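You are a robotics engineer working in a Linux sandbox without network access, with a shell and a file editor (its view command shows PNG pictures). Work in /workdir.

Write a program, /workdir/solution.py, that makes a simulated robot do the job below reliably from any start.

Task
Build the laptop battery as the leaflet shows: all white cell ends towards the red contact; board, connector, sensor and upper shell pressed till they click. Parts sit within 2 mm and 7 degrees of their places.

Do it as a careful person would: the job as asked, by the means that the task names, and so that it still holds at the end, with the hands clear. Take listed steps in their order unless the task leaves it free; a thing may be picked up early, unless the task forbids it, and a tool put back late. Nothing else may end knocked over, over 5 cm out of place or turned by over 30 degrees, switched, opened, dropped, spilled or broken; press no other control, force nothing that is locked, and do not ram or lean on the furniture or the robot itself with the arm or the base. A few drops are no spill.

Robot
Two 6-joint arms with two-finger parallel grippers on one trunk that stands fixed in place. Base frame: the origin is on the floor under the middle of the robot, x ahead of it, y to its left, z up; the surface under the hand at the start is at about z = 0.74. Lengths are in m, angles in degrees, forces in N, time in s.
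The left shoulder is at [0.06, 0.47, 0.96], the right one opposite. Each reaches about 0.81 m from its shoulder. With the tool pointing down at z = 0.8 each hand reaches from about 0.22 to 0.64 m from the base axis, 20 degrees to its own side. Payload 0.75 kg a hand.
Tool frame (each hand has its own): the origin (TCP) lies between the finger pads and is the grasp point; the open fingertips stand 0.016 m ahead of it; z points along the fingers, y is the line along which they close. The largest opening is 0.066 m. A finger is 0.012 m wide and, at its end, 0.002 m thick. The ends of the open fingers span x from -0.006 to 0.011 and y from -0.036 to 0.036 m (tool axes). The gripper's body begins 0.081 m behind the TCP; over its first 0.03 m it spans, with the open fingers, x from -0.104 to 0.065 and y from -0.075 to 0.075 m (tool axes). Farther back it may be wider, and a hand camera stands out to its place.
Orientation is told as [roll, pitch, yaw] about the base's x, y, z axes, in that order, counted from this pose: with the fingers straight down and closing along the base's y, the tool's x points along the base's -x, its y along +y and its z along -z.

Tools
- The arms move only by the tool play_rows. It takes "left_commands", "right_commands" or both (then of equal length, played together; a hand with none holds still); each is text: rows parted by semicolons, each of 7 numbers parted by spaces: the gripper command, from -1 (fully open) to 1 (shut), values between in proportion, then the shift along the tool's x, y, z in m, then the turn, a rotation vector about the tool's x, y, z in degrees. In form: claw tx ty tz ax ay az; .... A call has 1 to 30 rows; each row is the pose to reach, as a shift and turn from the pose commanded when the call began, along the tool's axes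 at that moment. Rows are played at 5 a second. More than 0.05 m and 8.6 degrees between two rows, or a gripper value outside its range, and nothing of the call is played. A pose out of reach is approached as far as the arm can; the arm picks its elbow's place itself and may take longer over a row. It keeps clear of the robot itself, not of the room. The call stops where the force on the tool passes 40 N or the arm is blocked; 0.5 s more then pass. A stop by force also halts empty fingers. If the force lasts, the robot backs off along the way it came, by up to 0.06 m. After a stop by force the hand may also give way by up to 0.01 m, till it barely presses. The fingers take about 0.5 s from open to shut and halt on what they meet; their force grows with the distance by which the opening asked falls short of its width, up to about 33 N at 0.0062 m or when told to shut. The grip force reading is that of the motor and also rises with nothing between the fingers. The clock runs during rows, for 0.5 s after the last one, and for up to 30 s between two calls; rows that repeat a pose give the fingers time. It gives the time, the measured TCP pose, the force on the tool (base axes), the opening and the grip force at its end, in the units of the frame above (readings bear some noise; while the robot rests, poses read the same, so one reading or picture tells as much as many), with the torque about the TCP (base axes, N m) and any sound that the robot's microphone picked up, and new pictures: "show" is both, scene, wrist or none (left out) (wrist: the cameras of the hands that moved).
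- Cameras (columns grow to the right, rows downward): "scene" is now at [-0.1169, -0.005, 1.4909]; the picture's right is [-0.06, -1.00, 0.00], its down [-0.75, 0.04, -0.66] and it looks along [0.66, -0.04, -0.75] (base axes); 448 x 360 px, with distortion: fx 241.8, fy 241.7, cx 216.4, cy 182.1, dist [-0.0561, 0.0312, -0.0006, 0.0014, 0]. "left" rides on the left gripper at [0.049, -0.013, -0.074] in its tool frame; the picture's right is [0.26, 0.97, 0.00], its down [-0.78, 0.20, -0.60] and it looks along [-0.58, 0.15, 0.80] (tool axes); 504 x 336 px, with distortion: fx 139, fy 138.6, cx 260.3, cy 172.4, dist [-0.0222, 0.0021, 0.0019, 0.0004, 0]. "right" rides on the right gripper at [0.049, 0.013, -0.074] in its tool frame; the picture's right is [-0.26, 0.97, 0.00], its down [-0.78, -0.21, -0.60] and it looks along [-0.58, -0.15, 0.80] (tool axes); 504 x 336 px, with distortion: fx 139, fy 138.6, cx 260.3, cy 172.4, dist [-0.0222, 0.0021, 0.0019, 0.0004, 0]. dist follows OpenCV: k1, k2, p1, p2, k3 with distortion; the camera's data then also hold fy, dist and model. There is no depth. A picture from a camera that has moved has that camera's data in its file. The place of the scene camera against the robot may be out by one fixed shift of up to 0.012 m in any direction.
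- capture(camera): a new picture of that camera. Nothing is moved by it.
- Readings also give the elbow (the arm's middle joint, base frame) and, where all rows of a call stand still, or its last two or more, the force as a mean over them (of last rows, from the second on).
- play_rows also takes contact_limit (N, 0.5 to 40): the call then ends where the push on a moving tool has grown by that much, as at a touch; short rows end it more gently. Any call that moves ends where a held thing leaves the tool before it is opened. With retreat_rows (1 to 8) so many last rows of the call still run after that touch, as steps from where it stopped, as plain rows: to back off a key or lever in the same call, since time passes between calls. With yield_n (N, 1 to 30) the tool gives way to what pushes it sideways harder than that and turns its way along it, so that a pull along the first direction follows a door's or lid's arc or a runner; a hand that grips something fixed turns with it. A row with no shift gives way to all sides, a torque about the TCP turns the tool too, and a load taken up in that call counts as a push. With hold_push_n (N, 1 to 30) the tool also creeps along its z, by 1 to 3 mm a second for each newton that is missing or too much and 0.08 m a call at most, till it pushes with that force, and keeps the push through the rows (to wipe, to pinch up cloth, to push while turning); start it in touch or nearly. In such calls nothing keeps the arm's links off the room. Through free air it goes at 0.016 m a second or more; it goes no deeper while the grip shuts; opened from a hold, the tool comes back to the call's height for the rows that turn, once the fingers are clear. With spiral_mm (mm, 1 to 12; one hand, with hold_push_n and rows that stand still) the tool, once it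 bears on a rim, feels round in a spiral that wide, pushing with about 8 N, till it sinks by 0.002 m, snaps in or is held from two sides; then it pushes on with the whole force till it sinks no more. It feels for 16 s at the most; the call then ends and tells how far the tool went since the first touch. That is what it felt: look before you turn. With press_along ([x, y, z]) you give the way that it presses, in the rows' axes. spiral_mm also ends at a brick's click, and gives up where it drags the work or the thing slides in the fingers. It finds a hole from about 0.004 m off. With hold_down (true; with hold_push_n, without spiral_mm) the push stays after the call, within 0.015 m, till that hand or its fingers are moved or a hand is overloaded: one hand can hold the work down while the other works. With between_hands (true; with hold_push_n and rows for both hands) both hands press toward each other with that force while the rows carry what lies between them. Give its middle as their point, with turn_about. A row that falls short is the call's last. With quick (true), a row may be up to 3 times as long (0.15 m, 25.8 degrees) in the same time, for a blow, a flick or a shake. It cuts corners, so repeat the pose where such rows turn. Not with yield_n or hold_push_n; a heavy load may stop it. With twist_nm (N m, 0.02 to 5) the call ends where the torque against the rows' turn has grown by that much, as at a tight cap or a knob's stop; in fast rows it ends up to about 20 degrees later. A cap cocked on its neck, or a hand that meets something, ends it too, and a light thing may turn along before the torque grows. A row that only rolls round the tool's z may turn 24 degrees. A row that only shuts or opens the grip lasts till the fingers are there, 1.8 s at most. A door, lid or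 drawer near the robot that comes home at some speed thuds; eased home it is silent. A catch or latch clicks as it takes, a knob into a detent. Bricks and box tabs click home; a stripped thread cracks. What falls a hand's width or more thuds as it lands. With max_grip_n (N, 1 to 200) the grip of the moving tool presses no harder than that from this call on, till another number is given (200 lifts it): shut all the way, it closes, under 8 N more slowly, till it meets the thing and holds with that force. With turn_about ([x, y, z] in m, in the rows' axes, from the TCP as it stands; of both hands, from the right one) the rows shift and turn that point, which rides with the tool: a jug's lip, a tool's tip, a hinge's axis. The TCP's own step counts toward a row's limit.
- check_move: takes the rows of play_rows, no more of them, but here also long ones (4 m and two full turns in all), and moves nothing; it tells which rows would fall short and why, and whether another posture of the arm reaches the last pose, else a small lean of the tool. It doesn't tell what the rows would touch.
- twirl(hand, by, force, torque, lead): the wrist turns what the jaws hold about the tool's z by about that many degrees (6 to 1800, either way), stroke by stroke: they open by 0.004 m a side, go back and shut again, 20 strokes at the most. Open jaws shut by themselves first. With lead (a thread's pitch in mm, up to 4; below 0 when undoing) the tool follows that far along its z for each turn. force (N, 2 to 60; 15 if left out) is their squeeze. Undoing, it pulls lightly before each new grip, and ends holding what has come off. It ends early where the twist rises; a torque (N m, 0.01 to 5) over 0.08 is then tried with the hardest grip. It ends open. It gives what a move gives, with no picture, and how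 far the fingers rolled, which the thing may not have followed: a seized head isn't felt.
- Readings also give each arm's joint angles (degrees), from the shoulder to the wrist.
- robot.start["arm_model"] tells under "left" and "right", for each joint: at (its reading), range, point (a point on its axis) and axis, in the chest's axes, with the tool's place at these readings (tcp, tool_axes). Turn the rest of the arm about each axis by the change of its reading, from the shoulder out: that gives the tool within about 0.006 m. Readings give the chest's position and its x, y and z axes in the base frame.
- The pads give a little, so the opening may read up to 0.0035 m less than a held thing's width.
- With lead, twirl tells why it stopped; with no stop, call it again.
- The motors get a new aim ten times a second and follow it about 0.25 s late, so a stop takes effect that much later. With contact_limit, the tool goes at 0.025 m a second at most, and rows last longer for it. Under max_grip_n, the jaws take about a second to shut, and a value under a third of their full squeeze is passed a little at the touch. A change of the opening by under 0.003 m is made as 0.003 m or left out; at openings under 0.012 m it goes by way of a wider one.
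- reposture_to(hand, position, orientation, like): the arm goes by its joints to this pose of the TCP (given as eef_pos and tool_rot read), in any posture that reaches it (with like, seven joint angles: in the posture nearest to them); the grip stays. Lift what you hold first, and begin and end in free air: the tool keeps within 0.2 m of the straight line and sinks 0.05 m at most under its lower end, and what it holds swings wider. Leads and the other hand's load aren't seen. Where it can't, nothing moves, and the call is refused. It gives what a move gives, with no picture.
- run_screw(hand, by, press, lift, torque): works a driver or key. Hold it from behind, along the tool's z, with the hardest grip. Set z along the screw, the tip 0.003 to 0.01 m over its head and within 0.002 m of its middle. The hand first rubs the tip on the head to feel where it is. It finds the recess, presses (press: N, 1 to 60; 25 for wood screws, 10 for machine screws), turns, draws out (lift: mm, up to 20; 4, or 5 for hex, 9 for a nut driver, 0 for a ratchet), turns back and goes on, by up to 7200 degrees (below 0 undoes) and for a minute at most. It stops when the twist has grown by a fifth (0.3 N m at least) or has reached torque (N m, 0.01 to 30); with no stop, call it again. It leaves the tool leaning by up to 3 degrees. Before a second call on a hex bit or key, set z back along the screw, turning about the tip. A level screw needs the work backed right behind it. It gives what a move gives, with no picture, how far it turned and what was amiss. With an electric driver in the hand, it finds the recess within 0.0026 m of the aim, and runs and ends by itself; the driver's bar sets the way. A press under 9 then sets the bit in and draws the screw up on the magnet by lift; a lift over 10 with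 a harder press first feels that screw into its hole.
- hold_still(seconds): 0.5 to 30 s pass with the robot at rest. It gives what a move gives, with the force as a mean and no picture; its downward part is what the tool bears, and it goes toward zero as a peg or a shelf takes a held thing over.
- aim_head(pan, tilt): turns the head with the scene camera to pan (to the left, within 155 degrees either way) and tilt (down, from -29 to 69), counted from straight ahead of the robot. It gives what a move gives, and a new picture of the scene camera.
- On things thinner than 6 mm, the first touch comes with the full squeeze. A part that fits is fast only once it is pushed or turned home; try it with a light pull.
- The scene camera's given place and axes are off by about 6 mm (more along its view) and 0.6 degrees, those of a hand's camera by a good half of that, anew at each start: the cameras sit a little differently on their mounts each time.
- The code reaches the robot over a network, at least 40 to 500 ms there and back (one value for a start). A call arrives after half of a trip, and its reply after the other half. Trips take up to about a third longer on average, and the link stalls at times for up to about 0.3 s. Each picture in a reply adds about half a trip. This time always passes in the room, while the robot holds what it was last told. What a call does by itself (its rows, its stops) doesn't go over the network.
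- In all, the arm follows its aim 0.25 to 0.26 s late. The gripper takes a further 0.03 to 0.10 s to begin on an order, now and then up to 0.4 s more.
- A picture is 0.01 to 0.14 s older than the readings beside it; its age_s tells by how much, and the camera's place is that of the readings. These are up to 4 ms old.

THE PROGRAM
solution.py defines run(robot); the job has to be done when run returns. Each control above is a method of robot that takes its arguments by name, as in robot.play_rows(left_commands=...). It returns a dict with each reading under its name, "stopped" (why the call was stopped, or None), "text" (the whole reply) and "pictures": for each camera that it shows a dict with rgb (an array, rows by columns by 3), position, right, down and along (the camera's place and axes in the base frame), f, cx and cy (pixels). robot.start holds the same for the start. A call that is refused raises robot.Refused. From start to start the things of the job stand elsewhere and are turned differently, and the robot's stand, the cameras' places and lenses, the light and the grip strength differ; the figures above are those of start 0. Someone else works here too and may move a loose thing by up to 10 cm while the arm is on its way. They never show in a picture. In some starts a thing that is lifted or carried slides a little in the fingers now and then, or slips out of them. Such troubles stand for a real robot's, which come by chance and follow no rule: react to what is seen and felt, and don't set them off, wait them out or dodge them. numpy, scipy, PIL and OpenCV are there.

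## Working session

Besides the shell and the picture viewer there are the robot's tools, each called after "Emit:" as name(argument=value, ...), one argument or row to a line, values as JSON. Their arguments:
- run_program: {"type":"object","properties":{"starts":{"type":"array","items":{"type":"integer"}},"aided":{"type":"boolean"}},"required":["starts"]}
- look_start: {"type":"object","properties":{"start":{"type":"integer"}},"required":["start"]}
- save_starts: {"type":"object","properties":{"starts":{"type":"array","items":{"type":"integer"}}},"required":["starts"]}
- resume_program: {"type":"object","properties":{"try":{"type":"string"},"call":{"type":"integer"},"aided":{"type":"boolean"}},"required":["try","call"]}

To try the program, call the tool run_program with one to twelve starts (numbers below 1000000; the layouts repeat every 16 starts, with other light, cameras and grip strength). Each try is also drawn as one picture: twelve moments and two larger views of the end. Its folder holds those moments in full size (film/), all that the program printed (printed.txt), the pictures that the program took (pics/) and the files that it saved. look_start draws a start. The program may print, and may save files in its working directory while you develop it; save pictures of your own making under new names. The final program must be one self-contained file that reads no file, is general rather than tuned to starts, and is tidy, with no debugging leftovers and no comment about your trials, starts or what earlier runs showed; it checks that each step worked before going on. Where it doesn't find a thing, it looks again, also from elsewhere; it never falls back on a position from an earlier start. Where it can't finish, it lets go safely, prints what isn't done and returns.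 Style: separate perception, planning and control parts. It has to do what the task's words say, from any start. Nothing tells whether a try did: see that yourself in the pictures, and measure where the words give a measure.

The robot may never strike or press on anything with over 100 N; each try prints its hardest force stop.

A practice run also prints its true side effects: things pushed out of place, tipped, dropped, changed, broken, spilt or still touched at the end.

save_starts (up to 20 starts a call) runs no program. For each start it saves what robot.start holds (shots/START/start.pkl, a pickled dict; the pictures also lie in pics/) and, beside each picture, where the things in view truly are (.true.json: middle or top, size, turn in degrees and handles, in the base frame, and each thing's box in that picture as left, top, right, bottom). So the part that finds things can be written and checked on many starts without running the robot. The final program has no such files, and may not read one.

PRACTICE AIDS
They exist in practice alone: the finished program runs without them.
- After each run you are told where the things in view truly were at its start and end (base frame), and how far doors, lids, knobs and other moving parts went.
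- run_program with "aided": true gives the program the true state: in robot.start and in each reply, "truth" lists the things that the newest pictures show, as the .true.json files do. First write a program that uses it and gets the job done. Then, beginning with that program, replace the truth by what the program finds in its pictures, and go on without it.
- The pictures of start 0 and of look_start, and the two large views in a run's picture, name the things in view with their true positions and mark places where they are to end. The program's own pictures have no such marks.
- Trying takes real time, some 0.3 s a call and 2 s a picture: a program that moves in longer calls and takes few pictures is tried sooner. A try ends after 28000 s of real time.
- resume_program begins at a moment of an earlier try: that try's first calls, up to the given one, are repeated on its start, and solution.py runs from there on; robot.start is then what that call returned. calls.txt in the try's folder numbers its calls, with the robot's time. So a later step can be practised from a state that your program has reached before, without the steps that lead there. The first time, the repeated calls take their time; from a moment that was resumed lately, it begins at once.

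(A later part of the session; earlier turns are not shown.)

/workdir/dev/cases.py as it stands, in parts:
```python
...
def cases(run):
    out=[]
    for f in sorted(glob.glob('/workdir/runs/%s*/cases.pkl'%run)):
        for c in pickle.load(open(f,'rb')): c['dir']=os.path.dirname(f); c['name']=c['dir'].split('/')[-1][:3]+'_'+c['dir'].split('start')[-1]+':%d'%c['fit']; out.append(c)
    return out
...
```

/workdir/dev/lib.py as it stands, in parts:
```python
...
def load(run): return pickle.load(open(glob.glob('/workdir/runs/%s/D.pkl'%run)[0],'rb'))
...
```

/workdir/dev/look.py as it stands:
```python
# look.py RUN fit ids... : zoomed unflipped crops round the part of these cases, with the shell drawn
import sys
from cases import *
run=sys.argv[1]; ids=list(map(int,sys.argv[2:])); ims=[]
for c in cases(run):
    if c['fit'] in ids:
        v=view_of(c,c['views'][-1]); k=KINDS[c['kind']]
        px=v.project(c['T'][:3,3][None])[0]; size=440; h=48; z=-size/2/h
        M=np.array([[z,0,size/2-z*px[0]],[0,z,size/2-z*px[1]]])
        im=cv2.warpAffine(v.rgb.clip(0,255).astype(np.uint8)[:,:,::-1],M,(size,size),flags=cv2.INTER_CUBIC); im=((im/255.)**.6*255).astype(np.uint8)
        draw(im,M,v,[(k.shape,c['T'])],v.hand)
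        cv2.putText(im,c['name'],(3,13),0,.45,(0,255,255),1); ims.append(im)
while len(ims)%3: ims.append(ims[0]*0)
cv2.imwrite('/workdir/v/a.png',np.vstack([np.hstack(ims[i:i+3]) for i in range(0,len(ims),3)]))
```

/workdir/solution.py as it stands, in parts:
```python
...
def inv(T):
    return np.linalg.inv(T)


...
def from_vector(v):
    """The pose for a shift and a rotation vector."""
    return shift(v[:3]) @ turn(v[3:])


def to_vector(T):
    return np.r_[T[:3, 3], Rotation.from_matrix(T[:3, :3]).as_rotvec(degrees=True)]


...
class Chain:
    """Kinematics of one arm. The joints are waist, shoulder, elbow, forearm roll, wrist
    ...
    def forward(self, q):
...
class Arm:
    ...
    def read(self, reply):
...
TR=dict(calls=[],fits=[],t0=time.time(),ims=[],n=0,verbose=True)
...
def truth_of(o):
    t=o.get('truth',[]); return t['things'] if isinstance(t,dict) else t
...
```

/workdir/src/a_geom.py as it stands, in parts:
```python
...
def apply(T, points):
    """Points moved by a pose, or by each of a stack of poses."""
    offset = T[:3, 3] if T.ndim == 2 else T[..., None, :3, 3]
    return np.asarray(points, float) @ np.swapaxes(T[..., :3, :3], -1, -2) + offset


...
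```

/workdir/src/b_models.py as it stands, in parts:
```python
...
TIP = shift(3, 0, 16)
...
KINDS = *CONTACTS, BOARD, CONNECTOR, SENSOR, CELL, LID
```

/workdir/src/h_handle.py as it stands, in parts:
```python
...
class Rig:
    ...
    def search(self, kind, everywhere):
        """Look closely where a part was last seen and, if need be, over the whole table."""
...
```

```bash
cd /workdir; cat dev/build; cat src/e_kin.py; sed -n 1,40p dev/lib.py
```

```text
#!/bin/bash
cd /workdir; cat src/a_*.py src/[b-z]_*.py dev/trace.py "$@" > solution.py; python3 -m py_compile solution.py
# ======================================================================================
# Kinematics, and where the tool truly is
# ======================================================================================

class Chain:
    """Kinematics of one arm. The joints are waist, shoulder, elbow, forearm roll, wrist
    pitch and wrist roll; all functions take stacks of postures or poses."""

    UPPER, FORE, HAND = np.array([59.5, 0.0, 300.0]), 300.0, 200.0
    LOW = np.array([-170, -100, 24, -170, 10, -171])
    HIGH = np.array([170, 69.3, 148, 170, 122, 171])
    WEIGHT = np.array([1, 2, 1, 1, 1, 1])
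    STIFFNESS = np.array([0.75, 4.6, 4.0, 0.18, 0.65, 0.18])  # N m for each degree

    def __init__(self, shoulder):
        self.shoulder = np.asarray(shoulder, float)

    @staticmethod
    def spin(axis, angles):
        c, s = np.cos(np.radians(angles)), np.sin(np.radians(angles))
        i, j = (axis + 1) % 3, (axis + 2) % 3
        R = np.zeros(np.shape(angles) + (3, 3))
        R[..., axis, axis], R[..., i, i], R[..., j, j], R[..., j, i], R[..., i, j] = 1, c, c, s, -s
        return R

    def forward(self, q):
        q = np.moveaxis(np.asarray(q, float), -1, 0)
        waist = self.spin(2, q[0])
        fore = waist @ self.spin(1, q[1] + q[2])
        R = fore @ self.spin(2, q[3]) @ self.spin(1, q[4]) @ self.spin(2, q[5])
        T = np.zeros(R.shape[:-2] + (4, 4))
        T[..., :3, :3], T[..., 3, 3] = R, 1
        T[..., :3, 3] = (self.shoulder + waist @ self.spin(1, q[1]) @ self.UPPER
                         + self.FORE * fore[..., 2] + self.HAND * R[..., 2])
        return T

    def inverse(self, T):
        """Postures for tool poses. A pose beyond the reach gives an elbow below its range."""
        R = T[..., :3, :3]
        x, y, z = np.moveaxis(T[..., :3, 3] - self.HAND * R[..., 2] - self.shoulder, -1, 0)
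        upper, offset = np.linalg.norm(self.UPPER), np.arctan2(self.UPPER[0], self.UPPER[2])
        cos = ((x * x + y * y + z * z - upper ** 2 - self.FORE ** 2) / (2 * upper * self.FORE)).clip(-1, 1)
        bend = np.arccos(cos)
        lift = np.arctan2(np.hypot(x, y), z) - np.arctan2(self.FORE * np.sin(bend), upper + self.FORE * cos)
        waist, shoulder, elbow = np.degrees([np.arctan2(y, x), lift - offset, bend + offset])
        M = np.swapaxes(self.spin(2, waist) @ self.spin(1, shoulder + elbow), -1, -2) @ R
        wrist = np.degrees([np.arctan2(M[..., 1, 2], M[..., 0, 2]), np.arccos(M[..., 2, 2].clip(-1, 1)),
                            np.arctan2(M[..., 2, 1], -M[..., 2, 0])])
        return np.stack([waist, shoulder, elbow, *wrist], -1)

    def give(self, q, force):
        """How far the joints give way when the fingertips push with a force."""
        tips = (self.forward(q + 0.01 * np.r_[np.zeros((1, 6)), np.eye(6)]) @ TIP)[:, :3, 3]
        return (tips[1:] - tips[0]) / np.radians(0.01) / 1000 @ force / self.STIFFNESS

    def margin(self, q):
        """Degrees that are left to the nearest joint limit; those of the shoulder count double."""
        return (np.minimum(q - self.LOW, self.HIGH - q) * self.WEIGHT).min(-1)

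    def limited(self, q):
        return np.clip(q, self.LOW - 3 / self.WEIGHT, self.HIGH + 2 / self.WEIGHT ** 2)


class Calibration:
    """A Kalman filter for how the true tool pose differs from the read one: joint offsets, a
    shift of the shoulder and of the tool, sag, and a rest that holds only near one posture."""

    LASTING = np.array([1.4, 0.4, 0.5, 3.0, 2.5, 2.5, 10.0, 10.0, 3.0, 1.0, 0.7, 1.0, 0.4, 0.4, 0.5])
    LOCAL = np.array([0.7, 0.7, 0.7, 0.3, 0.3, 0.3])

    def __init__(self, chain):
        self.chain, self.q = chain, np.zeros(6)
        self.x = np.zeros(21)
        self.P = np.diag(np.r_[self.LASTING, self.LOCAL] ** 2)

    @staticmethod
    def offsets(q, x):
        upper, fore, hand = np.sin(np.radians([q[..., 1], q[..., 1] + q[..., 2], q[..., 1] + q[..., 2] + q[..., 4]]))
        load = np.stack([0 * fore, 0.6 * (upper + fore) - 1, fore - 1, 0 * fore, hand, 0 * fore], -1)
        return x[:6] + load * x[[12, 12, 13, 13, 14, 14]]

    def tool(self, q, x=None):
        """The true tool pose at these joint readings."""
        x = self.x if x is None else x
        return shift(x[6:9]) @ self.chain.forward(q + self.offsets(q, x)) @ shift(x[9:12]) @ from_vector(x[15:])

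    def posture(self, T):
        """The joint readings at which the tool truly has that pose."""
        x = self.x
        q = self.chain.inverse(shift(-x[6:9]) @ T @ inv(shift(x[9:12]) @ from_vector(x[15:])))
        return q - self.offsets(q - self.offsets(q, x), x)

    def margin(self, T):
        return self.chain.margin(self.posture(T))

    def move_to(self, q):
        keep = np.r_[np.ones(15), np.full(6, np.exp(-np.linalg.norm((q - self.q) / [20, 20, 30, 60, 60, 90])))]
        self.q, self.x = q, self.x * keep
        self.P = self.P * np.outer(keep, keep) + np.diag(np.r_[np.zeros(15), self.LOCAL ** 2] * (1 - keep ** 2))

    def jacobian(self):
        back = inv(self.tool(self.q))
        return np.array([to_vector(back @ self.tool(self.q, self.x + 0.01 * e)) for e in np.eye(21)]).T * 100

    def doubt(self):
        """A matrix that turns six unit normal numbers into an error of the tool pose."""
        J = self.jacobian()
        return np.linalg.cholesky(J @ self.P @ J.T + np.eye(6) * 0.02 ** 2)

    def learn(self, found, covariance):
        """Take in what a picture told about those six numbers."""
        gain = self.P @ self.jacobian().T @ np.linalg.inv(self.doubt()).T
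        self.x = self.x + gain @ found
        self.P = self.P - gain @ (np.eye(6) - covariance) @ gain.T


class Lag:
    """A Kalman filter for how far each joint rests from its command: it sags under the arm's
    weight, and friction holds it back against the way that it last went."""

    USUAL = np.array([[0, 0, 0.08, 0], [0, -1.0, 0.15, 0.85], [0, -0.4, 0.2, 0.2],
                      [0, 0, 0.12, 0], [0, -0.1, 0.23, 0], [0, 0, 0.14, 0]])
    DOUBT = np.array([[0.1, 0, 0.1, 0], [0.2, 0.7, 0.1, 0.3], [0.2, 0.4, 0.1, 0.15],
                      [0.1, 0, 0.1, 0], [0.2, 0.3, 0.1, 0], [0.1, 0, 0.1, 0]])

    def __init__(self):
        self.x, self.P = self.USUAL.copy(), self.DOUBT[:, None] ** 2 * np.eye(4)

    @staticmethod
    def terms(q, way):
        upper, fore, hand = np.sin(np.radians([q[1] + 11, q[1] + q[2], q[1] + q[2] + q[4]]))
        load = np.array([0, 0.7 * upper + 0.3 * fore, fore, 0, hand, 0])
        return np.c_[np.ones(6), load, way, way * load]

    def expected(self, q, way):
        return (self.terms(q, way) * self.x).sum(1)

    def learn(self, q, way, lag, travelled):
        self.P = self.P + np.diag([1, 0, 0.05, 0]) * (0.07 ** 2 + 0.1 ** 2 * min(travelled / 20, 1))
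        terms = self.terms(q, way)
        spread = np.einsum("jab,jb->ja", self.P, terms)
        gain = spread / ((spread * terms).sum(1, keepdims=True) + 0.15 ** 2)
        self.x = self.x + gain * np.clip(lag - self.expected(q, way), -1, 1)[:, None]
        self.P = self.P - gain[:, :, None] * spread[:, None]
import glob,pickle,sys,time,os,json
sys.path.insert(0,'/workdir/dev')
for _f in sorted(glob.glob('/workdir/src/[a-z]_*.py')): exec(compile(open(_f).read(),_f,'exec'))
from mont import mont,bgr,zoom
np.set_printoptions(suppress=True,linewidth=200,precision=2)
if 'TABLE_TONE' not in globals(): TABLE_TONE=np.array([125.,132,138])
def overlay(view,bodies,others=(),crop=None,z=4,gamma=0.6,reach=400,col=(0,255,0)):
    o=Outline(view,bodies,others,reach)
    px=o.locate(o.edges(bodies))[0] if len(o.edge) else np.zeros((0,2))
    if crop is None:
        lo=np.maximum(px.min(0)-8,0).astype(int); hi=np.minimum(px.max(0)+8,[view.width,view.height]).astype(int); crop=(*lo,*hi)
    im=bgr({'rgb':view.rgb.clip(0,255).astype(np.uint8)},crop,z,False,gamma)
    for u,v in (px-crop[:2]+.5)*z:
        if 0<=u<im.shape[1] and 0<=v<im.shape[0]: im[int(v),int(u)]=col
    return im
def load(run): return pickle.load(open(glob.glob('/workdir/runs/%s/D.pkl'%run)[0],'rb'))
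def pic(d): return d['o']['pictures'][d['side']]
def trace_fit(*a): pass
def trace_call(*a): pass
def note(*a): pass
def survey(s):
    D=load('012_start%d'%s); views=[]
    for d in D['views']:
        v=View(d['pic']); v.pose,v.tool,v.gap,v.q,v.side=d['pose'],d['tool'],d['gap'],d['q'],d['side']; views.append(v)
    S=View(D['scene']); S.rgb*=table_gain(S,D['shell'])
    for vs in(views[:9],views[9:]):
        g=np.median([table_gain(v,D['shell']) for v in vs[:4]],0)
        for v in vs: v.rgb*=g
    return D,views,S
def truth_pose(t):
    T=shift(np.array(t['centre'])*1000); n=t['name']
    if 'contact' in n: return T@turn(Z,t['yaw'])
    if n in('control board','connector','heat sensor'): return T@turn(Z,t['yaw']+270)@turn(Y,t['tilt'])
    return T@turn(Z,t['yaw']+90)@turn(X,0)
def truth_parts(s):
    names={k.name:k for k in KINDS}; seen={}
    for f in sorted(glob.glob('/workdir/shots/%d/pics/*.true.json'%(s%16))):
        for t in json.load(open(f))['things']:
            if t['name'] in names: seen[tuple(t['centre'])]=(names[t['name']],truth_pose(t))
    return list(seen.values())
```

```bash
cd /workdir; cat > dev/e8.py <<'E'
# probe: replay recorded commands in small steps, with the truth of the shell after each
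def run(robot):
    TR['robot']=robot
    calls=pickle.load(open('/workdir/runs/017_start65/calls.pkl','rb'))
    calls=[c for c in calls if c[0]=='right']
    k=int(np.argmin([abs(c[5]-675.2) for c in calls]))
    chain=Chain([60,-470,960])
    poses=[chain.forward(c[1]) for c in calls[k:k+8]]
    cur=poses[0]
    def go(T,rest=1,tag=''):
        nonlocal cur
        v=to_vector(inv(cur)@T); cur=T
        row="1 %.6f %.6f %.6f %.4f %.4f %.4f"%(*v[:3]/1000,*v[3:])
        o=robot.play_rows(right_commands=';'.join([row]*rest),show='wrist')
        tt={t['name']:t for t in truth_of(o)}
        print(tag,'tcp',np.round(np.array(o['right_eef_pos'])*1000,1),'cmd',T[:3,3].round(1),'F',o['right_wrist_force'],*[(n[:6],np.round(np.array(tt[n]['centre'])*1000),tt[n]['yaw'],tt[n]['tilt']) for n in('lower battery shell','heat sensor','plus contact') if n in tt])
    go(cur,1,'start')
    for j,n in (1,4),(2,1),(3,5):
        A,B=poses[j-1],poses[j]
        for i in range(1,n+1): go(A@from_vector(to_vector(inv(A)@B)*i/n),1,'call%d'%j)
E
dev/build dev/e8.py; sed -i "s#pickle.load(open('/workdir/runs/017_start65/calls.pkl','rb'))#CALLS#" solution.py; dev/py - <<'E' 2>/dev/null || true
E
python3 - <<'E'
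import pickle,numpy as np
c=pickle.load(open('/workdir/runs/017_start65/calls.pkl','rb'))
c=[x for x in c if x[0]=='right' and 675<x[5]<700]
s=open('/workdir/solution.py').read()
s+="\nCALLS=%r\n"%[(x[0],np.array(x[1]).tolist(),0,0,0,float(x[5])) for x in c]
open('/workdir/solution.py','w').write(s); print([x[5] for x in c])
E
grep -o '"name": "[a-z ]*"' shots/1/pics/000_scene.true.json | sort -u | head -30
```

```text
[675.2, 677.1, 678.3, 680.1, 682.0, 683.1, 684.2, 686.0, 687.1, 688.7, 690.5, 691.7, 693.6, 694.8, 696.2, 698.0, 699.1]
"name": "battery cell"
"name": "bridge contact"
"name": "connector"
"name": "contact rest"
"name": "control board"
"name": "heat sensor"
"name": "minus contact"
"name": "plus contact"
"name": "red lead"
"name": "upper battery shell"
```

```bash
cd /workdir; cat shots/*/pics/*.true.json | grep -o '"name": "[a-zA-Z -]*"' | sort | uniq -c; tail -c 1500 runs/017_start65/printed.txt
```

```text
    288 "name": "battery cell"
     96 "name": "bridge contact"
     30 "name": "cell rest"
     48 "name": "connector"
     21 "name": "contact rest"
     48 "name": "control board"
     45 "name": "heat sensor"
     24 "name": "lower battery shell"
     48 "name": "minus contact"
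     48 "name": "plus contact"
     18 "name": "red lead"
     48 "name": "upper battery shell"
      6 "name": "wide red plug"
Not done: heat sensor, upper battery shell.
```

Emit:
resume_program(
  try="017_start65",
  call=296,
  aided=true,
)

```text
start 65: the program ran to its end; ended at 687 s after 11 calls; force stops 0; side effects: pack sensor is still touched; picture: runs/018_start65/film.png
truly, at the start (base frame, m): minus contact middle [0.383, -0.114, 0.755], turned -97.0 degrees; bridge contact middle [0.378, -0.162, 0.755], turned -97.0 degrees; bridge contact middle [0.449, -0.122, 0.755], turned -97.0 degrees; plus contact middle [0.443, -0.169, 0.755], turned -97.0 degrees; battery cell middle [0.362, 0.009, 0.749], turned -24.0 degrees; battery cell middle [0.348, 0.262, 0.755], turned -88.0 degrees; battery cell middle [0.652, 0.174, 0.749], turned -104.0 degrees; battery cell middle [0.342, 0.123, 0.749], turned 15.0 degrees; battery cell middle [0.28, 0.186, 0.749], turned -87.0 degrees; battery cell middle [0.3, 0.281, 0.749], turned 85.0 degrees; control board middle [0.592, -0.121, 0.749], turned -30.0 degrees; connector middle [0.3, -0.188, 0.743], turned -46.0 degrees; heat sensor middle [0.283, 0.004, 0.743], turned -120.0 degrees; upper battery shell middle [0.563, 0.052, 0.747], turned -93.0 degrees; cell rest middle [0.449, 0.256, 0.745], turned -89.0 degrees; lower battery shell middle [0.448, 0.06, 0.746], turned -90.0 degrees
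truly, at the end (base frame, m): minus contact middle [0.446, 0.163, 0.756], turned -90.0 degrees; bridge contact middle [0.445, 0.023, 0.756], turned -90.0 degrees; bridge contact middle [0.446, 0.093, 0.756], turned -90.0 degrees; plus contact middle [0.445, -0.049, 0.756], turned 90.0 degrees; battery cell middle [0.362, 0.009, 0.749], turned -24.0 degrees; battery cell middle [0.348, 0.262, 0.755], turned -88.0 degrees; battery cell middle [0.652, 0.174, 0.749], turned -104.0 degrees; battery cell middle [0.342, 0.123, 0.749], turned 15.0 degrees; battery cell middle [0.28, 0.186, 0.749], turned -87.0 degrees; battery cell middle [0.3, 0.281, 0.749], turned 85.0 degrees; control board middle [0.471, 0.109, 0.756], turned 90.0 degrees; connector middle [0.471, 0.003, 0.759], turned 90.0 degrees; heat sensor middle [0.471, -0.034, 0.768], turned 90.0 degrees; upper battery shell middle [0.563, 0.052, 0.747], turned -93.0 degrees; lower battery shell middle [0.45, 0.058, 0.751], turned -90.0 degrees; contact rest middle [0.465, -0.169, 0.745], turned -104.0 degrees
start tcp [472.  -40.9 781.7] cmd [479.5 -36.5 805.1] F [7.5, 8.3, -0.7] ('lower ', array([450.,  58., 751.]), -90.0, 0) ('heat s', array([471., -34., 767.]), 90.0, 18) ('plus c', array([446., -49., 756.]), 90.0, 16)
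call1 tcp [473.5 -40.6 781.9] cmd [478.4 -37.2 797.9] F [3.6, 4.5, -0.2] ('lower ', array([450.,  58., 751.]), -90.0, 0) ('heat s', array([472., -33., 767.]), 90.0, 19) ('plus c', array([446., -49., 756.]), 90.0, 16)
call1 tcp [473.  -40.1 781.2] cmd [477.3 -38.  790.6] F [-0.5, 0.2, 1.4] ('lower ', array([450.,  58., 751.]), -90.0, 0) ('heat s', array([472., -33., 767.]), 90.0, 19) ('plus c', array([446., -49., 756.]), 90.0, 16)
call1 tcp [473.1 -40.3 778.1] cmd [476.2 -38.7 783.4] F [1.2, 1.4, 2.5] ('lower ', array([450.,  58., 751.]), -90.0, 0) ('heat s', array([472., -33., 764.]), 90.0, 19) ('plus c', array([446., -49., 756.]), 90.0, 16)
call1 tcp [473.1 -40.4 776.3] cmd [475.1 -39.5 776.1] F [-10.4, -7.8, 10.7] ('lower ', array([450.,  58., 751.]), -90.0, 0) ('heat s', array([472., -33., 762.]), 89.0, 19) ('plus c', array([446., -49., 756.]), 90.0, 16)
call2 tcp [473.6 -40.7 776.1] cmd [480.4 -36.5 791.3] F [-9.3, -8.1, 0.4] ('lower ', array([450.,  58., 751.]), -90.0, 0) ('heat s', array([472., -34., 762.]), 90.0, 19) ('plus c', array([446., -49., 756.]), 90.0, 16)
call3 tcp [473.7 -40.7 776.9] cmd [480.  -36.5 794.4] F [-1.4, -1.2, -0.4] ('lower ', array([450.,  58., 751.]), -90.0, 0) ('heat s', array([472., -34., 763.]), 90.0, 19) ('plus c', array([447., -49., 756.]), 90.0, 16)
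call3 tcp [473.2 -41.4 776.8] cmd [479.6 -36.5 797.5] F [0.4, 0.5, -0.1] ('lower ', array([450.,  58., 751.]), -90.0, 0) ('heat s', array([472., -34., 762.]), 90.0, 18) ('plus c', array([446., -49., 756.]), 90.0, 16)
call3 tcp [472.4 -42.  776.8] cmd [479.1 -36.5 800.7] F [4.9, 3.6, -0.7] ('lower ', array([450.,  58., 751.]), -90.0, 0) ('heat s', array([471., -35., 762.]), 90.0, 18) ('plus c', array([445., -49., 756.]), 90.0, 16)
call3 tcp [472.3 -41.7 777.3] cmd [478.7 -36.5 803.8] F [10.2, 8.1, -1.4] ('lower ', array([450.,  58., 751.]), -90.0, 0) ('heat s', array([471., -34., 763.]), 89.0, 18) ('plus c', array([445., -49., 756.]), 90.0, 16)
call3 tcp [472.3 -41.1 782.1] cmd [478.2 -36.5 806.9] F [11.3, 8.9, -1.1] ('lower ', array([450.,  58., 751.]), -90.0, 0) ('heat s', array([471., -34., 768.]), 90.0, 18) ('plus c', array([445., -49., 756.]), 90.0, 16)
```

```bash
cd /workdir; cat > dev/t.py <<'E'
from lib import *
import re
# tool height by the readings round each snap: before, at snap, relax, open, draw back
for d in sorted(glob.glob('/workdir/runs/017_*')):
    calls=pickle.load(open(d+'/calls.pkl','rb')); ts=np.array([c[5] for c in calls]); k=-1; out=[]
    for l in open(d+'/log.txt'):
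        m=re.search(r'=== STEP (\d+)',l)
        if m: k=int(m.group(1))
        if 'snap' in l:
            t=float(re.match(r'\[\d+ (\d+)',l).group(1)); i=int(np.argmin(abs(ts-t)))
            s=1 if calls[i][0]=='left' else -1; ch=Chain([60,470*s,960])
            while i+1<len(calls) and calls[i+1][8]==0 and i<len(calls)-3 and calls[i+2][8]==0: i+=1
            P=[(ch.forward(c[2])@TIP)[:3,3] for c in calls[i:i+3]]
            out.append('%d: %s %s'%(k,(P[1]-P[0]).round(1),(P[2]-P[0]).round(1)))
    print(d[-2:],' '.join(out))
E
dev/py dev/t.py
```

```text
64 4: [-0.1 -0.3  0.9] [ 0.8 -0.9  2.3] 5: [-0.1 -0.1  0.1] [-0.1  0.   0.3] 6: [-1.  -0.7 11.3] [-2.3 -0.9 28.7]
65 4: [ 0.8 -0.9  0.2] [ 1.  -0.7  0.2] 5: [ 2.2 -3.2  5.6] [ 2.1 -3.   3.1]
67 4: [ 0.4 -0.7  1.9] [ 0.5 -0.7  1.4]
68 4: [ 0.1 -0.1  0.1] [ 0.2 -0.1  0.2] 5: [-0.6  0.3 -0.1] [-0.6  0.3  0.1] 6: [ 0.3 -0.3  0.7] [ 0.4 -0.4  0.9] 13: [ 0.  -0.2  0.2] [ 0.1 -0.2  0.4]
69 4: [-0.  -0.1  0.1] [-0.  -0.1  0.2] 5: [-0.1 -0.   0.1] [0.1 0.1 0.2] 6: [ 1.8 -0.2 14. ] [ 0.8 -3.4 33.6] 13: [-0.1  0.1  0.1] [-0.5  0.5  0.2]
71 4: [ 0.1 -0.   0.4] [ 0.2 -0.1  0.5] 5: [-0.1 -0.1  0.1] [0.  0.  0.3] 6: [0.1 0.1 0.2] [-0.4  0.5 -0.5] 13: [ 1.1  2.  20.7] [-2.6 -3.2 44. ]
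72 4: [ 0.5 -0.4 16.8] [-2.6  2.9 36.9] 5: [-0.   0.3 -0.1] [0.1 0.5 0.1] 6: [ 0.1  0.4 -0.3] [-1.2  0.8 -0.7] 13: [-0.4  0.3 -0.3] [-0.5 -0.7 -0.9]
74 4: [ 0.8 -0.2  3. ] [ 1.1 -0.5  3.6] 5: [ 0.2 -0.2  0.3] [ 0.7 -1.4  7.2] 6: [-0.1  0.3  1.9] [0.6 0.8 2.7] 13: [ 0.1 -0.3 14.5] [ 0.7 -1.1 36.8]
75 4: [ 0.1 -0.1  0.1] [-0.  -0.1  0.2] 6: [0.8 1.2 3.7] [0.5 3.  3.7] 13: [ 1.9 -1.  16.2] [-1.2  3.4 34.7]
76 4: [-0.2 -0.3 -0.2] [-0.7  0.3 -0.8] 5: [0.5 0.  1.2] [0.7 0.1 1.4] 6: [ 0.2 -0.1  0.4] [1.  0.7 0.5] 13: [0.1 0.2 0.4] [-1.  -0.3  0.4]
78 4: [ 0.5 -0.6  1.3] [ 1.9 -2.   3. ] 5: [-0.4  0.1 -0.3] [-0.4  0.1 -0.1] 6: [-0.1 -0.1  1.8] [-0.8 -1.5  0.4] 13: [-0.3  0.4  0. ] [-0.3  0.   0.2]
79 4: [ 1.9 -1.2 13.7] [ 3.2 -2.6 35.5] 5: [0.3 0.7 0.3] [0.3 0.7 0.4] 6: [-0.1  1.7 13.4] [-1.9  0.3 34.2] 13: [ 0.5 -1.4  1.1] [ 1.3 -1.7  0.5]
```

```bash
cd /workdir; cat > dev/t.py <<'E'
from lib import *
import re
rows=[]
for d in sorted(glob.glob('/workdir/runs/01[67]_*')):
    if not os.path.exists(d+'/calls.pkl'): continue
    calls=pickle.load(open(d+'/calls.pkl','rb')); ts=np.array([c[5] for c in calls]); k=-1; prev=None
    for l in open(d+'/log.txt'):
        m=re.search(r'=== STEP (\d+)',l)
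        if m: k=int(m.group(1))
        w=l.split()[2]; v=[float(x) for x in re.findall(r'-?\d+\.\d',l)]
        if w in('dip','slide','heel','hover','level','down'):
            t=float(re.match(r'\[\d+ (\d+)',l).group(1)); i=int(np.argmin(abs(ts-t)))
            if w=='slide' and prev[0]=='dip' or w=='dip':
                rows.append((w,k,v[0]-prev[1][0],v[2],prev[1][0],v[3]-prev[1][3],v[2]-prev[1][2],*calls[i][3],*calls[i-1][3],v[-1],v[0]))
            prev=w,v
S=[r[1:] for r in rows if r[0]=='slide']; S=np.array(S)
for name,sel in ('contacts',S[:,0]<4),('click',(S[:,0]>=4)&(S[:,0]<7)),('cells',S[:,0]>=7):
    for sw in(1,-1):
        for ew in (1,-1):
            s=S[sel&(S[:,7]==sw)&(S[:,8]==ew)]
            if len(s): print(name,'shoulder way',sw,'elbow',ew,'n',len(s),'rise pct',np.percentile(s[:,1],[5,25,50,75,95,100]),'back',np.percentile(s[:,2],[5,50,95]))
D=np.array([r[1:] for r in rows if r[0]=='dip']); ok=D[:,-1]<D[:,-2]+3
for name,sel in ('contacts',D[:,0]<4),('board',D[:,0]==4),('conn',D[:,0]==5),('sens',D[:,0]==6),('cells',D[:,0]>=7):
    print(name,'dips',sel.sum(),'ok',(sel&ok).sum(),'toe-wanted',np.percentile((D[:,-1]-D[:,-2])[sel&ok],[5,25,50,75,95]),'d across ok',np.percentile(D[sel&ok,4],[5,25,50,75,95]),'d back ok',np.percentile(D[sel&ok,5],[5,50,95]))
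E
dev/py dev/t.py
```

```text
contacts shoulder way 1 elbow -1 n 19 rise pct [-2.8  -1.35 -0.5  -0.2   0.21  0.3 ] back [-1.   -0.1   1.03]
contacts shoulder way -1 elbow 1 n 64 rise pct [-0.6  -0.1   0.7   1.3   2.08  3.7 ] back [-1.68  0.1   1.27]
click shoulder way 1 elbow -1 n 23 rise pct [-2.55 -0.15  0.1   1.15  1.87  2.4 ] back [-1.87 -0.7   0.66]
click shoulder way -1 elbow 1 n 64 rise pct [-0.49  0.    0.45  1.2   2.6   3.6 ] back [-1.08  0.2   2.38]
cells shoulder way 1 elbow -1 n 39 rise pct [-1.35 -0.65  0.2   0.9   2.86  5.  ] back [-5.04 -2.3  -0.49]
cells shoulder way -1 elbow 1 n 55 rise pct [-2.16 -0.7   0.2   1.25  3.6   5.7 ] back [-3.63 -2.4  -0.64]
cells shoulder way -1 elbow -1 n 1 rise pct [2. 2. 2. 2. 2. 2.] back [-4.9 -4.9 -4.9]
contacts dips 161 ok 80 toe-wanted [-1.71 -0.53  0.5   1.52  2.8 ] d across ok [-2.12 -0.72  0.1   0.62  1.41] d back ok [-2.3 -0.2  2.3]
board dips 19 ok 14 toe-wanted [-1.34 -0.25  0.3   0.73  1.11] d across ok [-1.13 -0.72 -0.25  0.07  1.57] d back ok [-1.05  0.3   1.75]
conn dips 121 ok 45 toe-wanted [-0.88  0.    0.8   1.9   2.76] d across ok [-2.6  -0.3   0.3   0.8   2.38] d back ok [-1.9   0.3   2.68]
sens dips 41 ok 21 toe-wanted [-1.8 -1.1 -0.6  0.9  2.1] d across ok [-1.1 -0.7 -0.3  0.8  1.6] d back ok [-1.   0.4  1.7]
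cells dips 101 ok 92 toe-wanted [-3.58 -1.    0.    1.    2.09] d across ok [-2.08 -0.8   0.1   0.73  2.45] d back ok [-1.88  0.1   1.89]
```

```bash
cd /workdir; dev/py dev/look.py 017_start75 102 106 108 109 113 117 && echo ok
```

```text
ok
```

View /workdir/v/a.png

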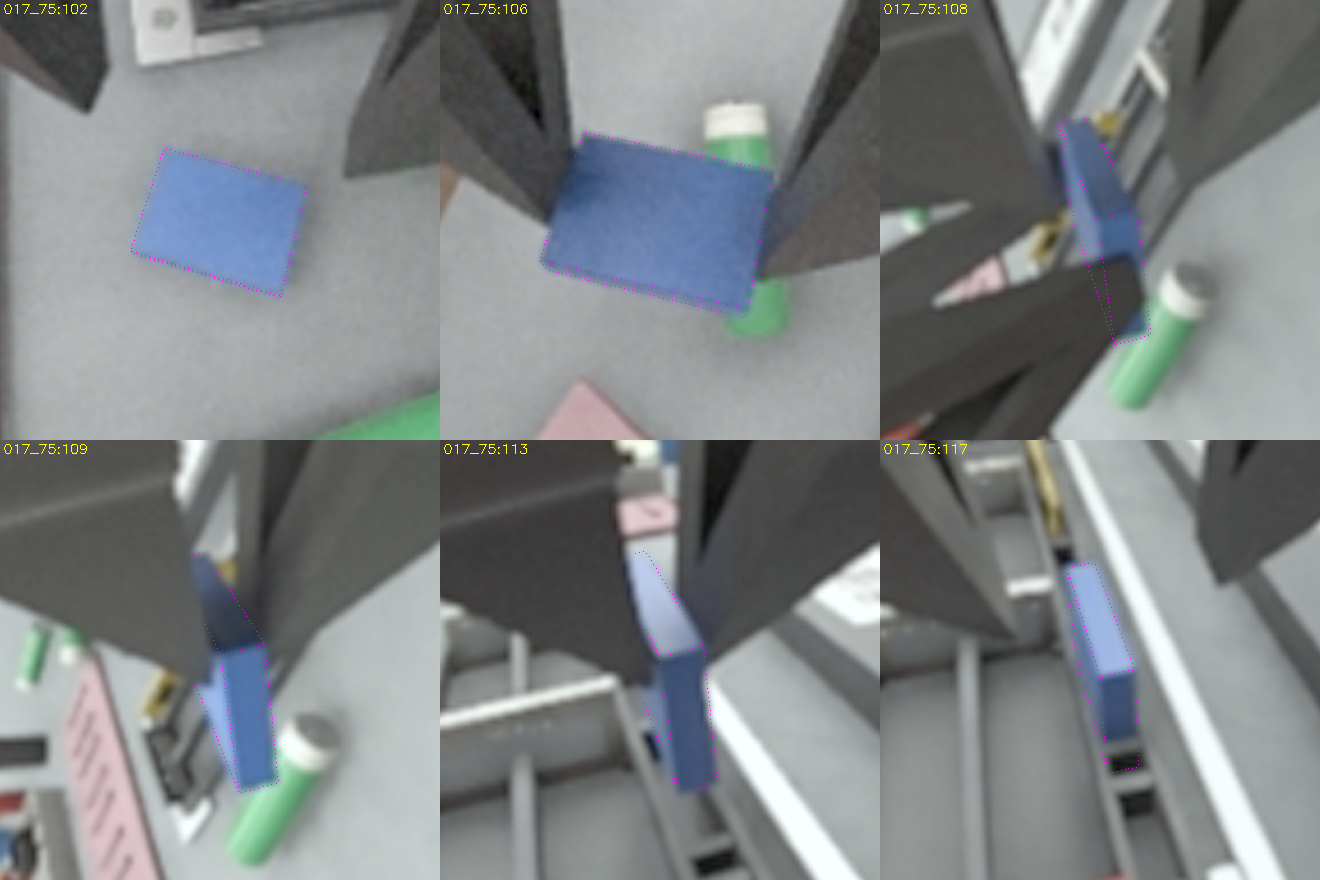

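```bash
cd /workdir; sed -n 1,73p src/d_detect.py; sed -n 107,238p src/d_detect.py
```

```text
# ======================================================================================
# Perception: finding things anywhere on the table
# ======================================================================================

def level(xs, ys, z):
    return np.stack(np.broadcast_arrays(xs[:, None], ys, z), -1)


def sample(view, image, points):
    """What an image that goes with the view holds at a grid of points; zero outside it."""
    points = apply(inv(view.pose), points)
    pixels = np.where(points[..., 2:] > 0.3 * np.abs(points).max(-1, keepdims=True), view.pixels(points), -9)
    return cv2.remap(image, pixels.astype(np.float32), None, cv2.INTER_LINEAR)


def tones(rgb):
    """Two colour ratios and, with less weight, the brightness."""
    logs = np.log(np.asarray(rgb, np.float32) + 12)
    return np.stack([logs[..., 0] - logs[..., 1], logs[..., 2] - logs[..., 1], 0.8 * logs.mean(-1)], -1)


def nearness(seen, colour):
    """From 0 to 1: how near tones are to a colour, told against the colour of the table."""
    own = tones(colour)
    width = 0.4 * np.linalg.norm(own - tones(TABLE_TONE))
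    return np.exp(-((seen - own) ** 2).sum(-1) / (2 * width ** 2)).astype(np.float32)


def table_gain(view, shell):
    """The factors that give the table round the shell its usual colour."""
    colours = sample(view, view.rgb, apply(shell, level(np.arange(-170, 170, 5.0), np.arange(-420, 280, 5.0), 0.0)))
    colours = colours[colours.mean(-1) > 70]
    return TABLE_TONE / np.median(colours, 0) if len(colours) > 300 else np.ones(3)


def likeness(view, body, others=(), slack=0.0):
    """How much a body, shifted by up to `slack` mm, brings the expected tones nearer to the
    picture: as a sum over pixels and as a share. None where too little of it shows."""
    shape, T = body
    corners = apply(inv(view.pose) @ T, np.concatenate(shape.corners))
    pixels = view.pixels(corners)
    if corners[:, 2].min() < 20 or view.inside(pixels).mean() < 0.5:
        return None
    step = np.ptp(pixels, axis=0).max() // 90 + 1
    pad = int(round(slack * view.lens[0, 0] / corners[:, 2].mean() / step))
    low = np.floor(pixels.min(0) - 4 * step)
    size = np.ceil((pixels.max(0) - low) / step + 4).astype(int)
    grid = low + step * (np.stack(np.meshgrid(*map(np.arange, 2 * size)), -1) / 2 - 0.25)
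    rays, eye, fine = view.rays(grid), view.pose[:3, 3], grid.shape[:2]
    (depth, colour), (behind, backdrop) = cast([body], eye, rays), cast(others, eye, rays)
    shown = (depth < behind) & view.inside(grid, 0).ravel()
    if shown.sum() < max(24, 0.3 * np.isfinite(depth).sum()):
        return None
    window = cv2.warpAffine(cv2.GaussianBlur(view.rgb, (0, 0), 0.4 * step) if step > 1 else view.rgb,
                            np.c_[step * np.eye(2), low - step * pad], tuple(size + 2 * pad),
                            flags=cv2.WARP_INVERSE_MAP | cv2.INTER_LINEAR, borderMode=cv2.BORDER_REPLICATE)

    def coarse(values):
        values = cv2.GaussianBlur(np.float32(values).reshape(*fine, -1), (0, 0), 1.5)
        return cv2.resize(values, tuple(size), interpolation=cv2.INTER_AREA)

    near = cv2.dilate(coarse(shown), np.ones((7, 7))) > 0.2
    bare = near & (coarse(np.isfinite(depth) | np.isfinite(behind)) < 0.05)
    if bare.any():
        backdrop[np.isinf(behind)] = np.median(window[pad:pad + size[1], pad:pad + size[0]][bare], 0)
    with_it, without = (tones(coarse(c))[near] for c in (np.where(shown[:, None], colour, backdrop), backdrop))
    seen = np.lib.stride_tricks.sliding_window_view(tones(window), near.shape + (3,))[:, :, 0]
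    seen = seen[:, :, near].reshape(-1, *with_it.shape)
    misfit, plain = (((seen - expected) ** 2).sum((1, 2)) for expected in (with_it, without))
    best = (plain - misfit).argmax()
    return (plain[best] - misfit[best]) * step ** 2, 1 - misfit[best] / plain[best]


        _, score, _, (column, row) = cv2.minMaxLoc(cv2.matchTemplate(plan, looks, cv2.TM_CCOEFF_NORMED))
        if score > best[0]:
            best = score, shift(xs[row] + 48, ys[column] + 138, TABLE_Z) @ turn(Z, yaw)
    return best


class Survey:
    """Pictures of the table from many places, taken together. Known bodies are left out of
    account; those of the backdrop may have something lying on them."""

    STEP = 2.5
    XS, YS = np.arange(200, 800, STEP), np.arange(-600, 600, STEP)

    def __init__(self, views, known, backdrop=()):
        self.views, self.known, self.backdrop = views, known, list(backdrop)
        self.open = [self.open_pixels(view, view.hand + known) for view in views]
        self.tones = [tones(view.rgb) for view in views]
        self.on_rest = cv2.blur(np.float32(self.plan(PINK, level(self.XS, self.YS, TABLE_Z + 6)) > 0.25), (17, 17))

    @staticmethod
    def open_pixels(view, bodies):
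        """1 where a picture shows none of the bodies."""
        grid = np.stack(np.meshgrid(np.arange(1, view.width, 3), np.arange(1, view.height, 3)), -1)
        free = np.isinf(cast(bodies, view.pose[:3, 3], view.rays(grid))[0]).reshape(grid.shape[:2])
        return cv2.resize(cv2.erode(np.float32(free), np.ones((3, 3))), (view.width, view.height))

    def sharpness(self, view, points):
        """Pixels for each square mm of table at these points."""
        rays = points - view.pose[:3, 3]
        return view.lens[0, 0] ** 2 * np.abs(rays[..., 2]) / np.linalg.norm(rays, axis=-1) ** 3

    def plan(self, colour, points):
        """How much the pictures together show a colour at a grid of points."""
        total, weight = 0.0, 0.01
        for view, seen, free in zip(self.views, self.tones, self.open):
            trust = np.minimum(self.sharpness(view, points), 0.15) * sample(view, free, points)
            total, weight = total + trust * sample(view, nearness(seen, colour), points), weight + trust
        return np.float32(total / weight)

    def marks(self, mark, count, liking):
        """The likeliest places of a mark, as poses, and how much each is on a rest."""
        points, half = level(self.XS, self.YS, TABLE_Z + mark.height), np.array([mark.width, mark.length]) / 2
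        plan, yaws, scores = self.plan(mark.colour, points), np.arange(0, 180, 6), []
        span = np.arange(-int(half[1] / self.STEP) - 8, int(half[1] / self.STEP) + 9) * self.STEP
        for yaw in yaws:
            local = apply(turn(Z, -yaw), level(span, span, 0.0))[..., :2]

            def mean(centre, size):
                box = np.clip(0.5 - (np.abs(local - centre) - size).max(-1) / self.STEP, 0, 1)
                return cv2.filter2D(plan, -1, np.float32(box / box.sum()))

            flanks = [mean(side * (half + 7) * axis, np.where(axis, 3, half)) for axis in np.eye(2) for side in (-1, 1)]
            scores.append(mean(0, half) - 0.5 * np.max(flanks, 0) - 0.6 * np.mean(flanks, 0))
        best, yaw = np.max(scores, 0), yaws[np.argmax(scores, 0)]
        best *= np.exp(3 * liking(points, self.on_rest))
        for _ in range(count):
            cell = np.unravel_index(best.argmax(), best.shape)
            spot = shift(points[cell]) @ turn(Z, yaw[cell])
            yield spot, float(self.on_rest[cell])
            best[(np.abs(apply(inv(spot), points)[..., :2]) < half * (1, 1.5) + (6, 0)).all(-1)] = -1

    def judge(self, kind, mark, spot, grounds):
        """The share of the pictures' tones that a part at a spot explains at best, and its pose."""
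        point = spot[None, None, :3, 3]
        worth = [float((self.sharpness(view, point) * sample(view, free, point))[0, 0])
                 for view, free in zip(self.views, self.open)]
        views = [self.views[k] for k in np.argsort(worth)[::-1][:3] if worth[k] > 0]
        best = -1.0, spot
        for rest, ground in itertools.product(mark.rests, grounds):
            T = spot @ rest @ shift(np.negative(mark.middle))
            T[2, 3] = TABLE_Z + ground + np.abs(T[2, :3]) @ kind.half
            shares = [likeness(view, (kind.shape, T), view.hand + self.known + self.backdrop, 6) for view in views]
            shares = [share[1] for share in shares if share]
            if shares and np.median(shares) > best[0]:
                best = np.median(shares), T
        return best

    def find(self, kind, mark, count, liking):
        """Scores and poses of things that may be parts of a kind; liking(points, on_rest) adds to the score."""
        for spot, on_rest in self.marks(mark, count, liking):
            in_shell = any(shape.clearance(apply(inv(T), np.r_[spot[:2, 3], TABLE_Z])) < 0.1 for shape, T in self.backdrop)
            grounds = (FLOOR, RIM) if in_shell else (REST_HEIGHT * min(1, 2.5 * on_rest),)
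            share, T = self.judge(kind, mark, spot, grounds)
            yield share + liking(spot[:3, 3], on_rest), T

    def clutter(self, parts):
        """What else is on the table. Space is free over bare table and where pictures look through
        it at bare table. That makes thin things too low, and wide ones that hide nothing too high."""
        plain = [(np.abs(seen - tones(TABLE_TONE)) < (0.09, 0.09, 0.2)).all(-1) * free
                 for seen, free in zip(self.tones, self.open)]
        pink = [np.float32(nearness(seen, PINK) > 0.3) * free for seen, free in zip(self.tones, self.open)]
        bare = list(map(np.maximum, plain, pink))

        def share(images, height):
            points = level(Clutter.XS, Clutter.YS, TABLE_Z + height)
            shown, seen = (sum(map(sample, self.views, each, itertools.repeat(points))) for each in (images, self.open))
            return shown / (seen + 0.1)

        known = np.any([shape.clearance(apply(inv(T), level(Clutter.XS, Clutter.YS, T[2, 3]))) < 18
                        for shape, T in parts], 0)
        low = share(bare, 3) > 0.35
        standing, heights = ~low & ~known & (np.cumsum(low, 0) > 2), np.zeros(low.shape, np.float32)
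        flat = cv2.erode(np.uint8(standing & (np.cumsum(low[::-1], 0)[::-1] > 12)), np.ones((15, 15)))
        flat = cv2.dilate(flat, np.ones((25, 25))) > 0
        for height in range(15, 120, 15):
            standing &= cv2.erode(share(bare, height), np.ones((3, 3))) < 0.35
            heights[standing] = 1.5 * height + 10
            standing &= ~flat
        rests = cv2.morphologyEx(np.uint8(share(pink, REST_HEIGHT) > 0.4), cv2.MORPH_CLOSE, np.ones((9, 9))) > 0
        return Clutter(heights, (known | (share(plain, 3) > 0.45)) & ~rests)


class Clutter:
    """Maps of how high other things may stand on the table, and of how much of it is bare."""

    STEP = 6.0
    XS, YS = np.arange(200, 800, STEP), np.arange(-600, 600, STEP)

    def __init__(self, heights, bare):
        self.heights = cv2.dilate(heights, np.ones((5, 5)))
        for _ in range(8):
            self.heights = np.maximum(self.heights, cv2.dilate(self.heights, np.ones((3, 3))) - 3 * self.STEP)
        self.room = cv2.distanceTransform(np.uint8(bare), cv2.DIST_L2, 3) * self.STEP

    def at(self, image, points):
        cells = np.rint((points[..., :2] - (self.XS[0], self.YS[0])) / self.STEP).astype(int)
        return image[cells[..., 0].clip(0, len(self.XS) - 1), cells[..., 1].clip(0, len(self.YS) - 1)]

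    def depth(self, points):
        """How deep each set of points reaches into what may stand there."""
        heights = self.at(self.heights, points)
        return np.where(heights > 0, TABLE_Z + heights - points[..., 2], 0).max(-1).clip(0)
```

```bash
cd /workdir; cat > dev/t.py <<'E'
from cases import *
import re
# all lying fits on the table: errors against agreement and share
rows=[]
for d in sorted(glob.glob('/workdir/runs/01[67]_*')):
    if not os.path.exists(d+'/cases.pkl'): continue
    info={int(m.group(1)):(float(m.group(2)),float(m.group(3))) for m in re.finditer(r'fit (\d+) lying .* agr (\S+) len.*share (\S+)',open(d+'/log.txt').read())}
    for c in cases(d.split('/')[-1]):
        if c['tag']=='lying' and c['true'] and c['fit'] in info and np.abs(apply(inv(c['shell']),c['start'][:3,3])[:2]/(36,125)).max()>1:
            e=np.linalg.norm((c['T'][:3,3]-c['true']['at'])[:2]); s=np.linalg.norm((c['start'][:3,3]-c['true']['at'])[:2])
            rows.append((c['name'],c['kind'],e,s,*info[c['fit']],c['seen'],c['spread'][0]))
for k,K in enumerate(KINDS):
    r=[x for x in rows if x[1]==k]; good=np.array([x[4:6] for x in r if x[2]<3.5])
    print(K.name,len(good),'agr',np.percentile(good[:,0],[0,3,10,50]),'share',np.percentile(good[:,1],[0,3,10,50]),'score',np.percentile(good[:,1]+2*good[:,0],[0,3,10,50]))
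    print('    bad:',' '.join('%s e%.0f s%.0f a%.2f sh%.2f %s|'%(x[0],x[2],x[3],x[4],x[5],'SEEN' if x[6] else '') for x in r if x[2]>=3.5 and not(x[7]==6 and x[3]<25 and x[2]>3.5 and not x[6]))[:1500])
E
dev/py dev/t.py
```

```text
minus contact 74 agr [0.14 0.14 0.16 0.19] share [-0.32 -0.26  0.25  0.56] score [0.04 0.06 0.59 0.93]
    bad: 016_48:18 e14 s12 a0.21 sh0.27 SEEN| 016_54:12 e4 s1 a0.14 sh0.42 SEEN| 016_54:13 e4 s4 a0.12 sh0.04 | 016_57:17 e5 s13 a0.17 sh-0.23 SEEN| 016_57:18 e11 s9 a0.21 sh-0.02 SEEN| 017_64:17 e4 s11 a0.19 sh-0.30 SEEN| 017_65:18 e5 s11 a0.15 sh-0.09 SEEN| 017_69:18 e5 s12 a0.18 sh-0.21 SEEN| 017_69:19 e11 s11 a0.22 sh-0.18 SEEN| 017_76:12 e4 s4 a0.16 sh0.58 SEEN| 017_76:17 e11 s10 a0.15 sh-0.04 SEEN| 017_76:18 e10 s12 a0.24 sh-0.17 SEEN|
bridge contact 120 agr [0.26 0.35 0.39 0.45] share [-2.82 -0.02  0.13  0.56] score [-2.3   0.73  0.96  1.48]
    bad: 016_54:56 e9 s11 a0.27 sh-0.21 SEEN| 017_65:38 e15 s10 a0.27 sh0.03 SEEN| 017_68:52 e5 s3 a0.38 sh0.38 SEEN| 017_71:34 e4 s4 a0.36 sh0.54 SEEN| 017_74:35 e10 s12 a0.30 sh0.02 SEEN| 017_74:36 e6 s11 a0.31 sh-0.23 SEEN|
plus contact 34 agr [0.18 0.2  0.21 0.24] share [-0.12  0.3   0.39  0.64] score [0.28 0.78 0.89 1.13]
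    bad: 017_68:77 e14 s10 a0.22 sh0.11 SEEN|
control board 36 agr [0.27 0.28 0.29 0.32] share [0.31 0.34 0.46 0.71] score [0.87 0.92 1.04 1.36]
    bad: 017_67:74 e34 s27 a0.01 sh-1.20 |
connector 43 agr [0.24 0.26 0.37 0.48] share [0.09 0.31 0.55 0.8 ] score [0.59 1.07 1.39 1.76]
    bad: 016_57:98 e59 s59 a0.27 sh-64.64 |
heat sensor 88 agr [0.27 0.4  0.43 0.5 ] share [0.26 0.42 0.53 0.79] score [0.82 1.3  1.46 1.76]
    bad: 017_65:153 e5 s2 a0.29 sh0.44 SEEN| 017_72:117 e53 s56 a0.01 sh-99.09 |
battery cell 198 agr [0.2  0.26 0.28 0.35] share [0.52 0.65 0.7  0.85] score [1.09 1.21 1.3  1.57]
    bad: 016_50:169 e10 s10 a0.29 sh0.58 SEEN| 016_50:170 e9 s10 a0.31 sh0.87 SEEN| 016_50:171 e9 s9 a0.34 sh0.87 SEEN| 016_50:172 e20 s42 a0.17 sh0.31 SEEN| 016_54:206 e4 s6 a0.26 sh0.80 SEEN| 016_57:199 e8 s4 a0.16 sh0.55 SEEN| 016_57:200 e7 s8 a0.25 sh0.19 SEEN| 016_57:201 e4 s7 a0.35 sh0.63 SEEN| 016_57:217 e8 s7 a0.26 sh0.57 SEEN| 016_57:218 e7 s8 a0.27 sh0.20 SEEN| 016_57:219 e5 s7 a0.38 sh0.56 SEEN| 016_57:220 e5 s5 a0.35 sh0.69 SEEN| 016_57:221 e5 s5 a0.32 sh0.51 SEEN| 017_64:169 e125 s107 a0.04 sh-12.22 | 017_64:172 e11 s10 a0.29 sh0.76 SEEN| 017_64:181 e5 s3 a0.29 sh0.84 SEEN| 017_64:182 e4 s5 a0.25 sh0.47 SEEN| 017_64:190 e6 s2 a0.34 sh0.71 SEEN| 017_64:191 e5 s6 a0.30 sh0.10 SEEN| 017_64:192 e4 s4 a0.30 sh0.79 SEEN| 017_64:193 e4 s4 a0.26 sh0.54 SEEN| 017_65:260 e60 s38 a0.05 sh-10.39 | 017_75:103 e8 s1 a0.13 sh0.00 |
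upper battery shell 45 agr [-0.05  0.38  0.44  0.53] share [0.   0.   0.   0.41] score [0.12 0.92 1.04 1.46]
    bad: 017_64:100 e57 s60 a-0.01 sh-0.18 | 017_64:201 e37 s54 a0.23 sh-0.09 SEEN| 017_64:202 e40 s37 a0.21 sh-0.10 SEEN| 017_64:251 e43 s43 a0.29 sh0.36 SEEN| 017_64:252 e42 s43 a0.23 sh-0.54 | 017_64:253 e72 s71 a0.46 sh0.03 SEEN| 017_64:254 e72 s72 a0.47 sh-0.41 | 017_69:227 e8 s0 a0.28 sh0.00 SEEN| 017_69:228 e7 s7 a0.20 sh0.00 SEEN| 017_69:229 e6 s7 a0.19 sh0.00 SEEN| 017_69:230 e9 s9 a0.27 sh0.00 SEEN| 017_69:231 e6 s9 a0.35 sh0.00 SEEN| 017_69:232 e11 s21 a0.30 sh0.00 SEEN| 017_69:233 e5 s11 a0.35 sh0.00 SEEN| 017_69:234 e13 s24 a0.30 sh0.00 SEEN| 017_69:235 e9 s13 a0.35 sh0.00 SEEN| 017_69:236 e15 s25 a0.38 sh0.00 SEEN| 017_69:237 e6 s15 a0.35 sh-0.13 SEEN| 017_69:238 e11 s6 a0.22 sh0.00 SEEN| 017_69:239 e9 s11 a0.19 sh0.00 SEEN| 017_69:240 e19 s10 a0.18 sh0.00 SEEN| 017_69:241 e12 s19 a0.36 sh-0.08 SEEN| 017_69:242 e11 s12 a0.20 sh0.00 SEEN| 017_69:243 e16 s15 a0.41 sh0.00 SEEN| 017_69:244 e18 s16 a0.27 sh0.00 SEEN| 017_69:245 e19 s21 a0.42 sh0.00 SEEN| 017_69:246 e12 s19 a0.35 sh-0.18 SEEN| 017_69:247 e15 s12 a0.25 sh0.00 SEEN| 017_69:248 e19 s14 a0.42 sh0.00 SEEN| 017_69:249 e20 s19 a0.41 sh0.00 SEEN| 017_69:250 e33 s24 a0.19 sh0.00 SEEN| 017_69:251 e32 s33 a0.15 sh0.00 SEEN| 017_69:252 e43 s41 a0.23 sh0.00 SEEN| 017_69:253 e48 s43 a0.17 sh0.00 SEEN| 017_69:254 e48 s48 a0.20 sh0.00 SEEN| 017_69:255 e66 s53 a0.20 sh0.00 SEEN| 017_71:208 e5 s2 a0.50 sh0.00 SEEN| 017_71:209 e7 s14 a0.24 sh0.00 SEEN|
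```

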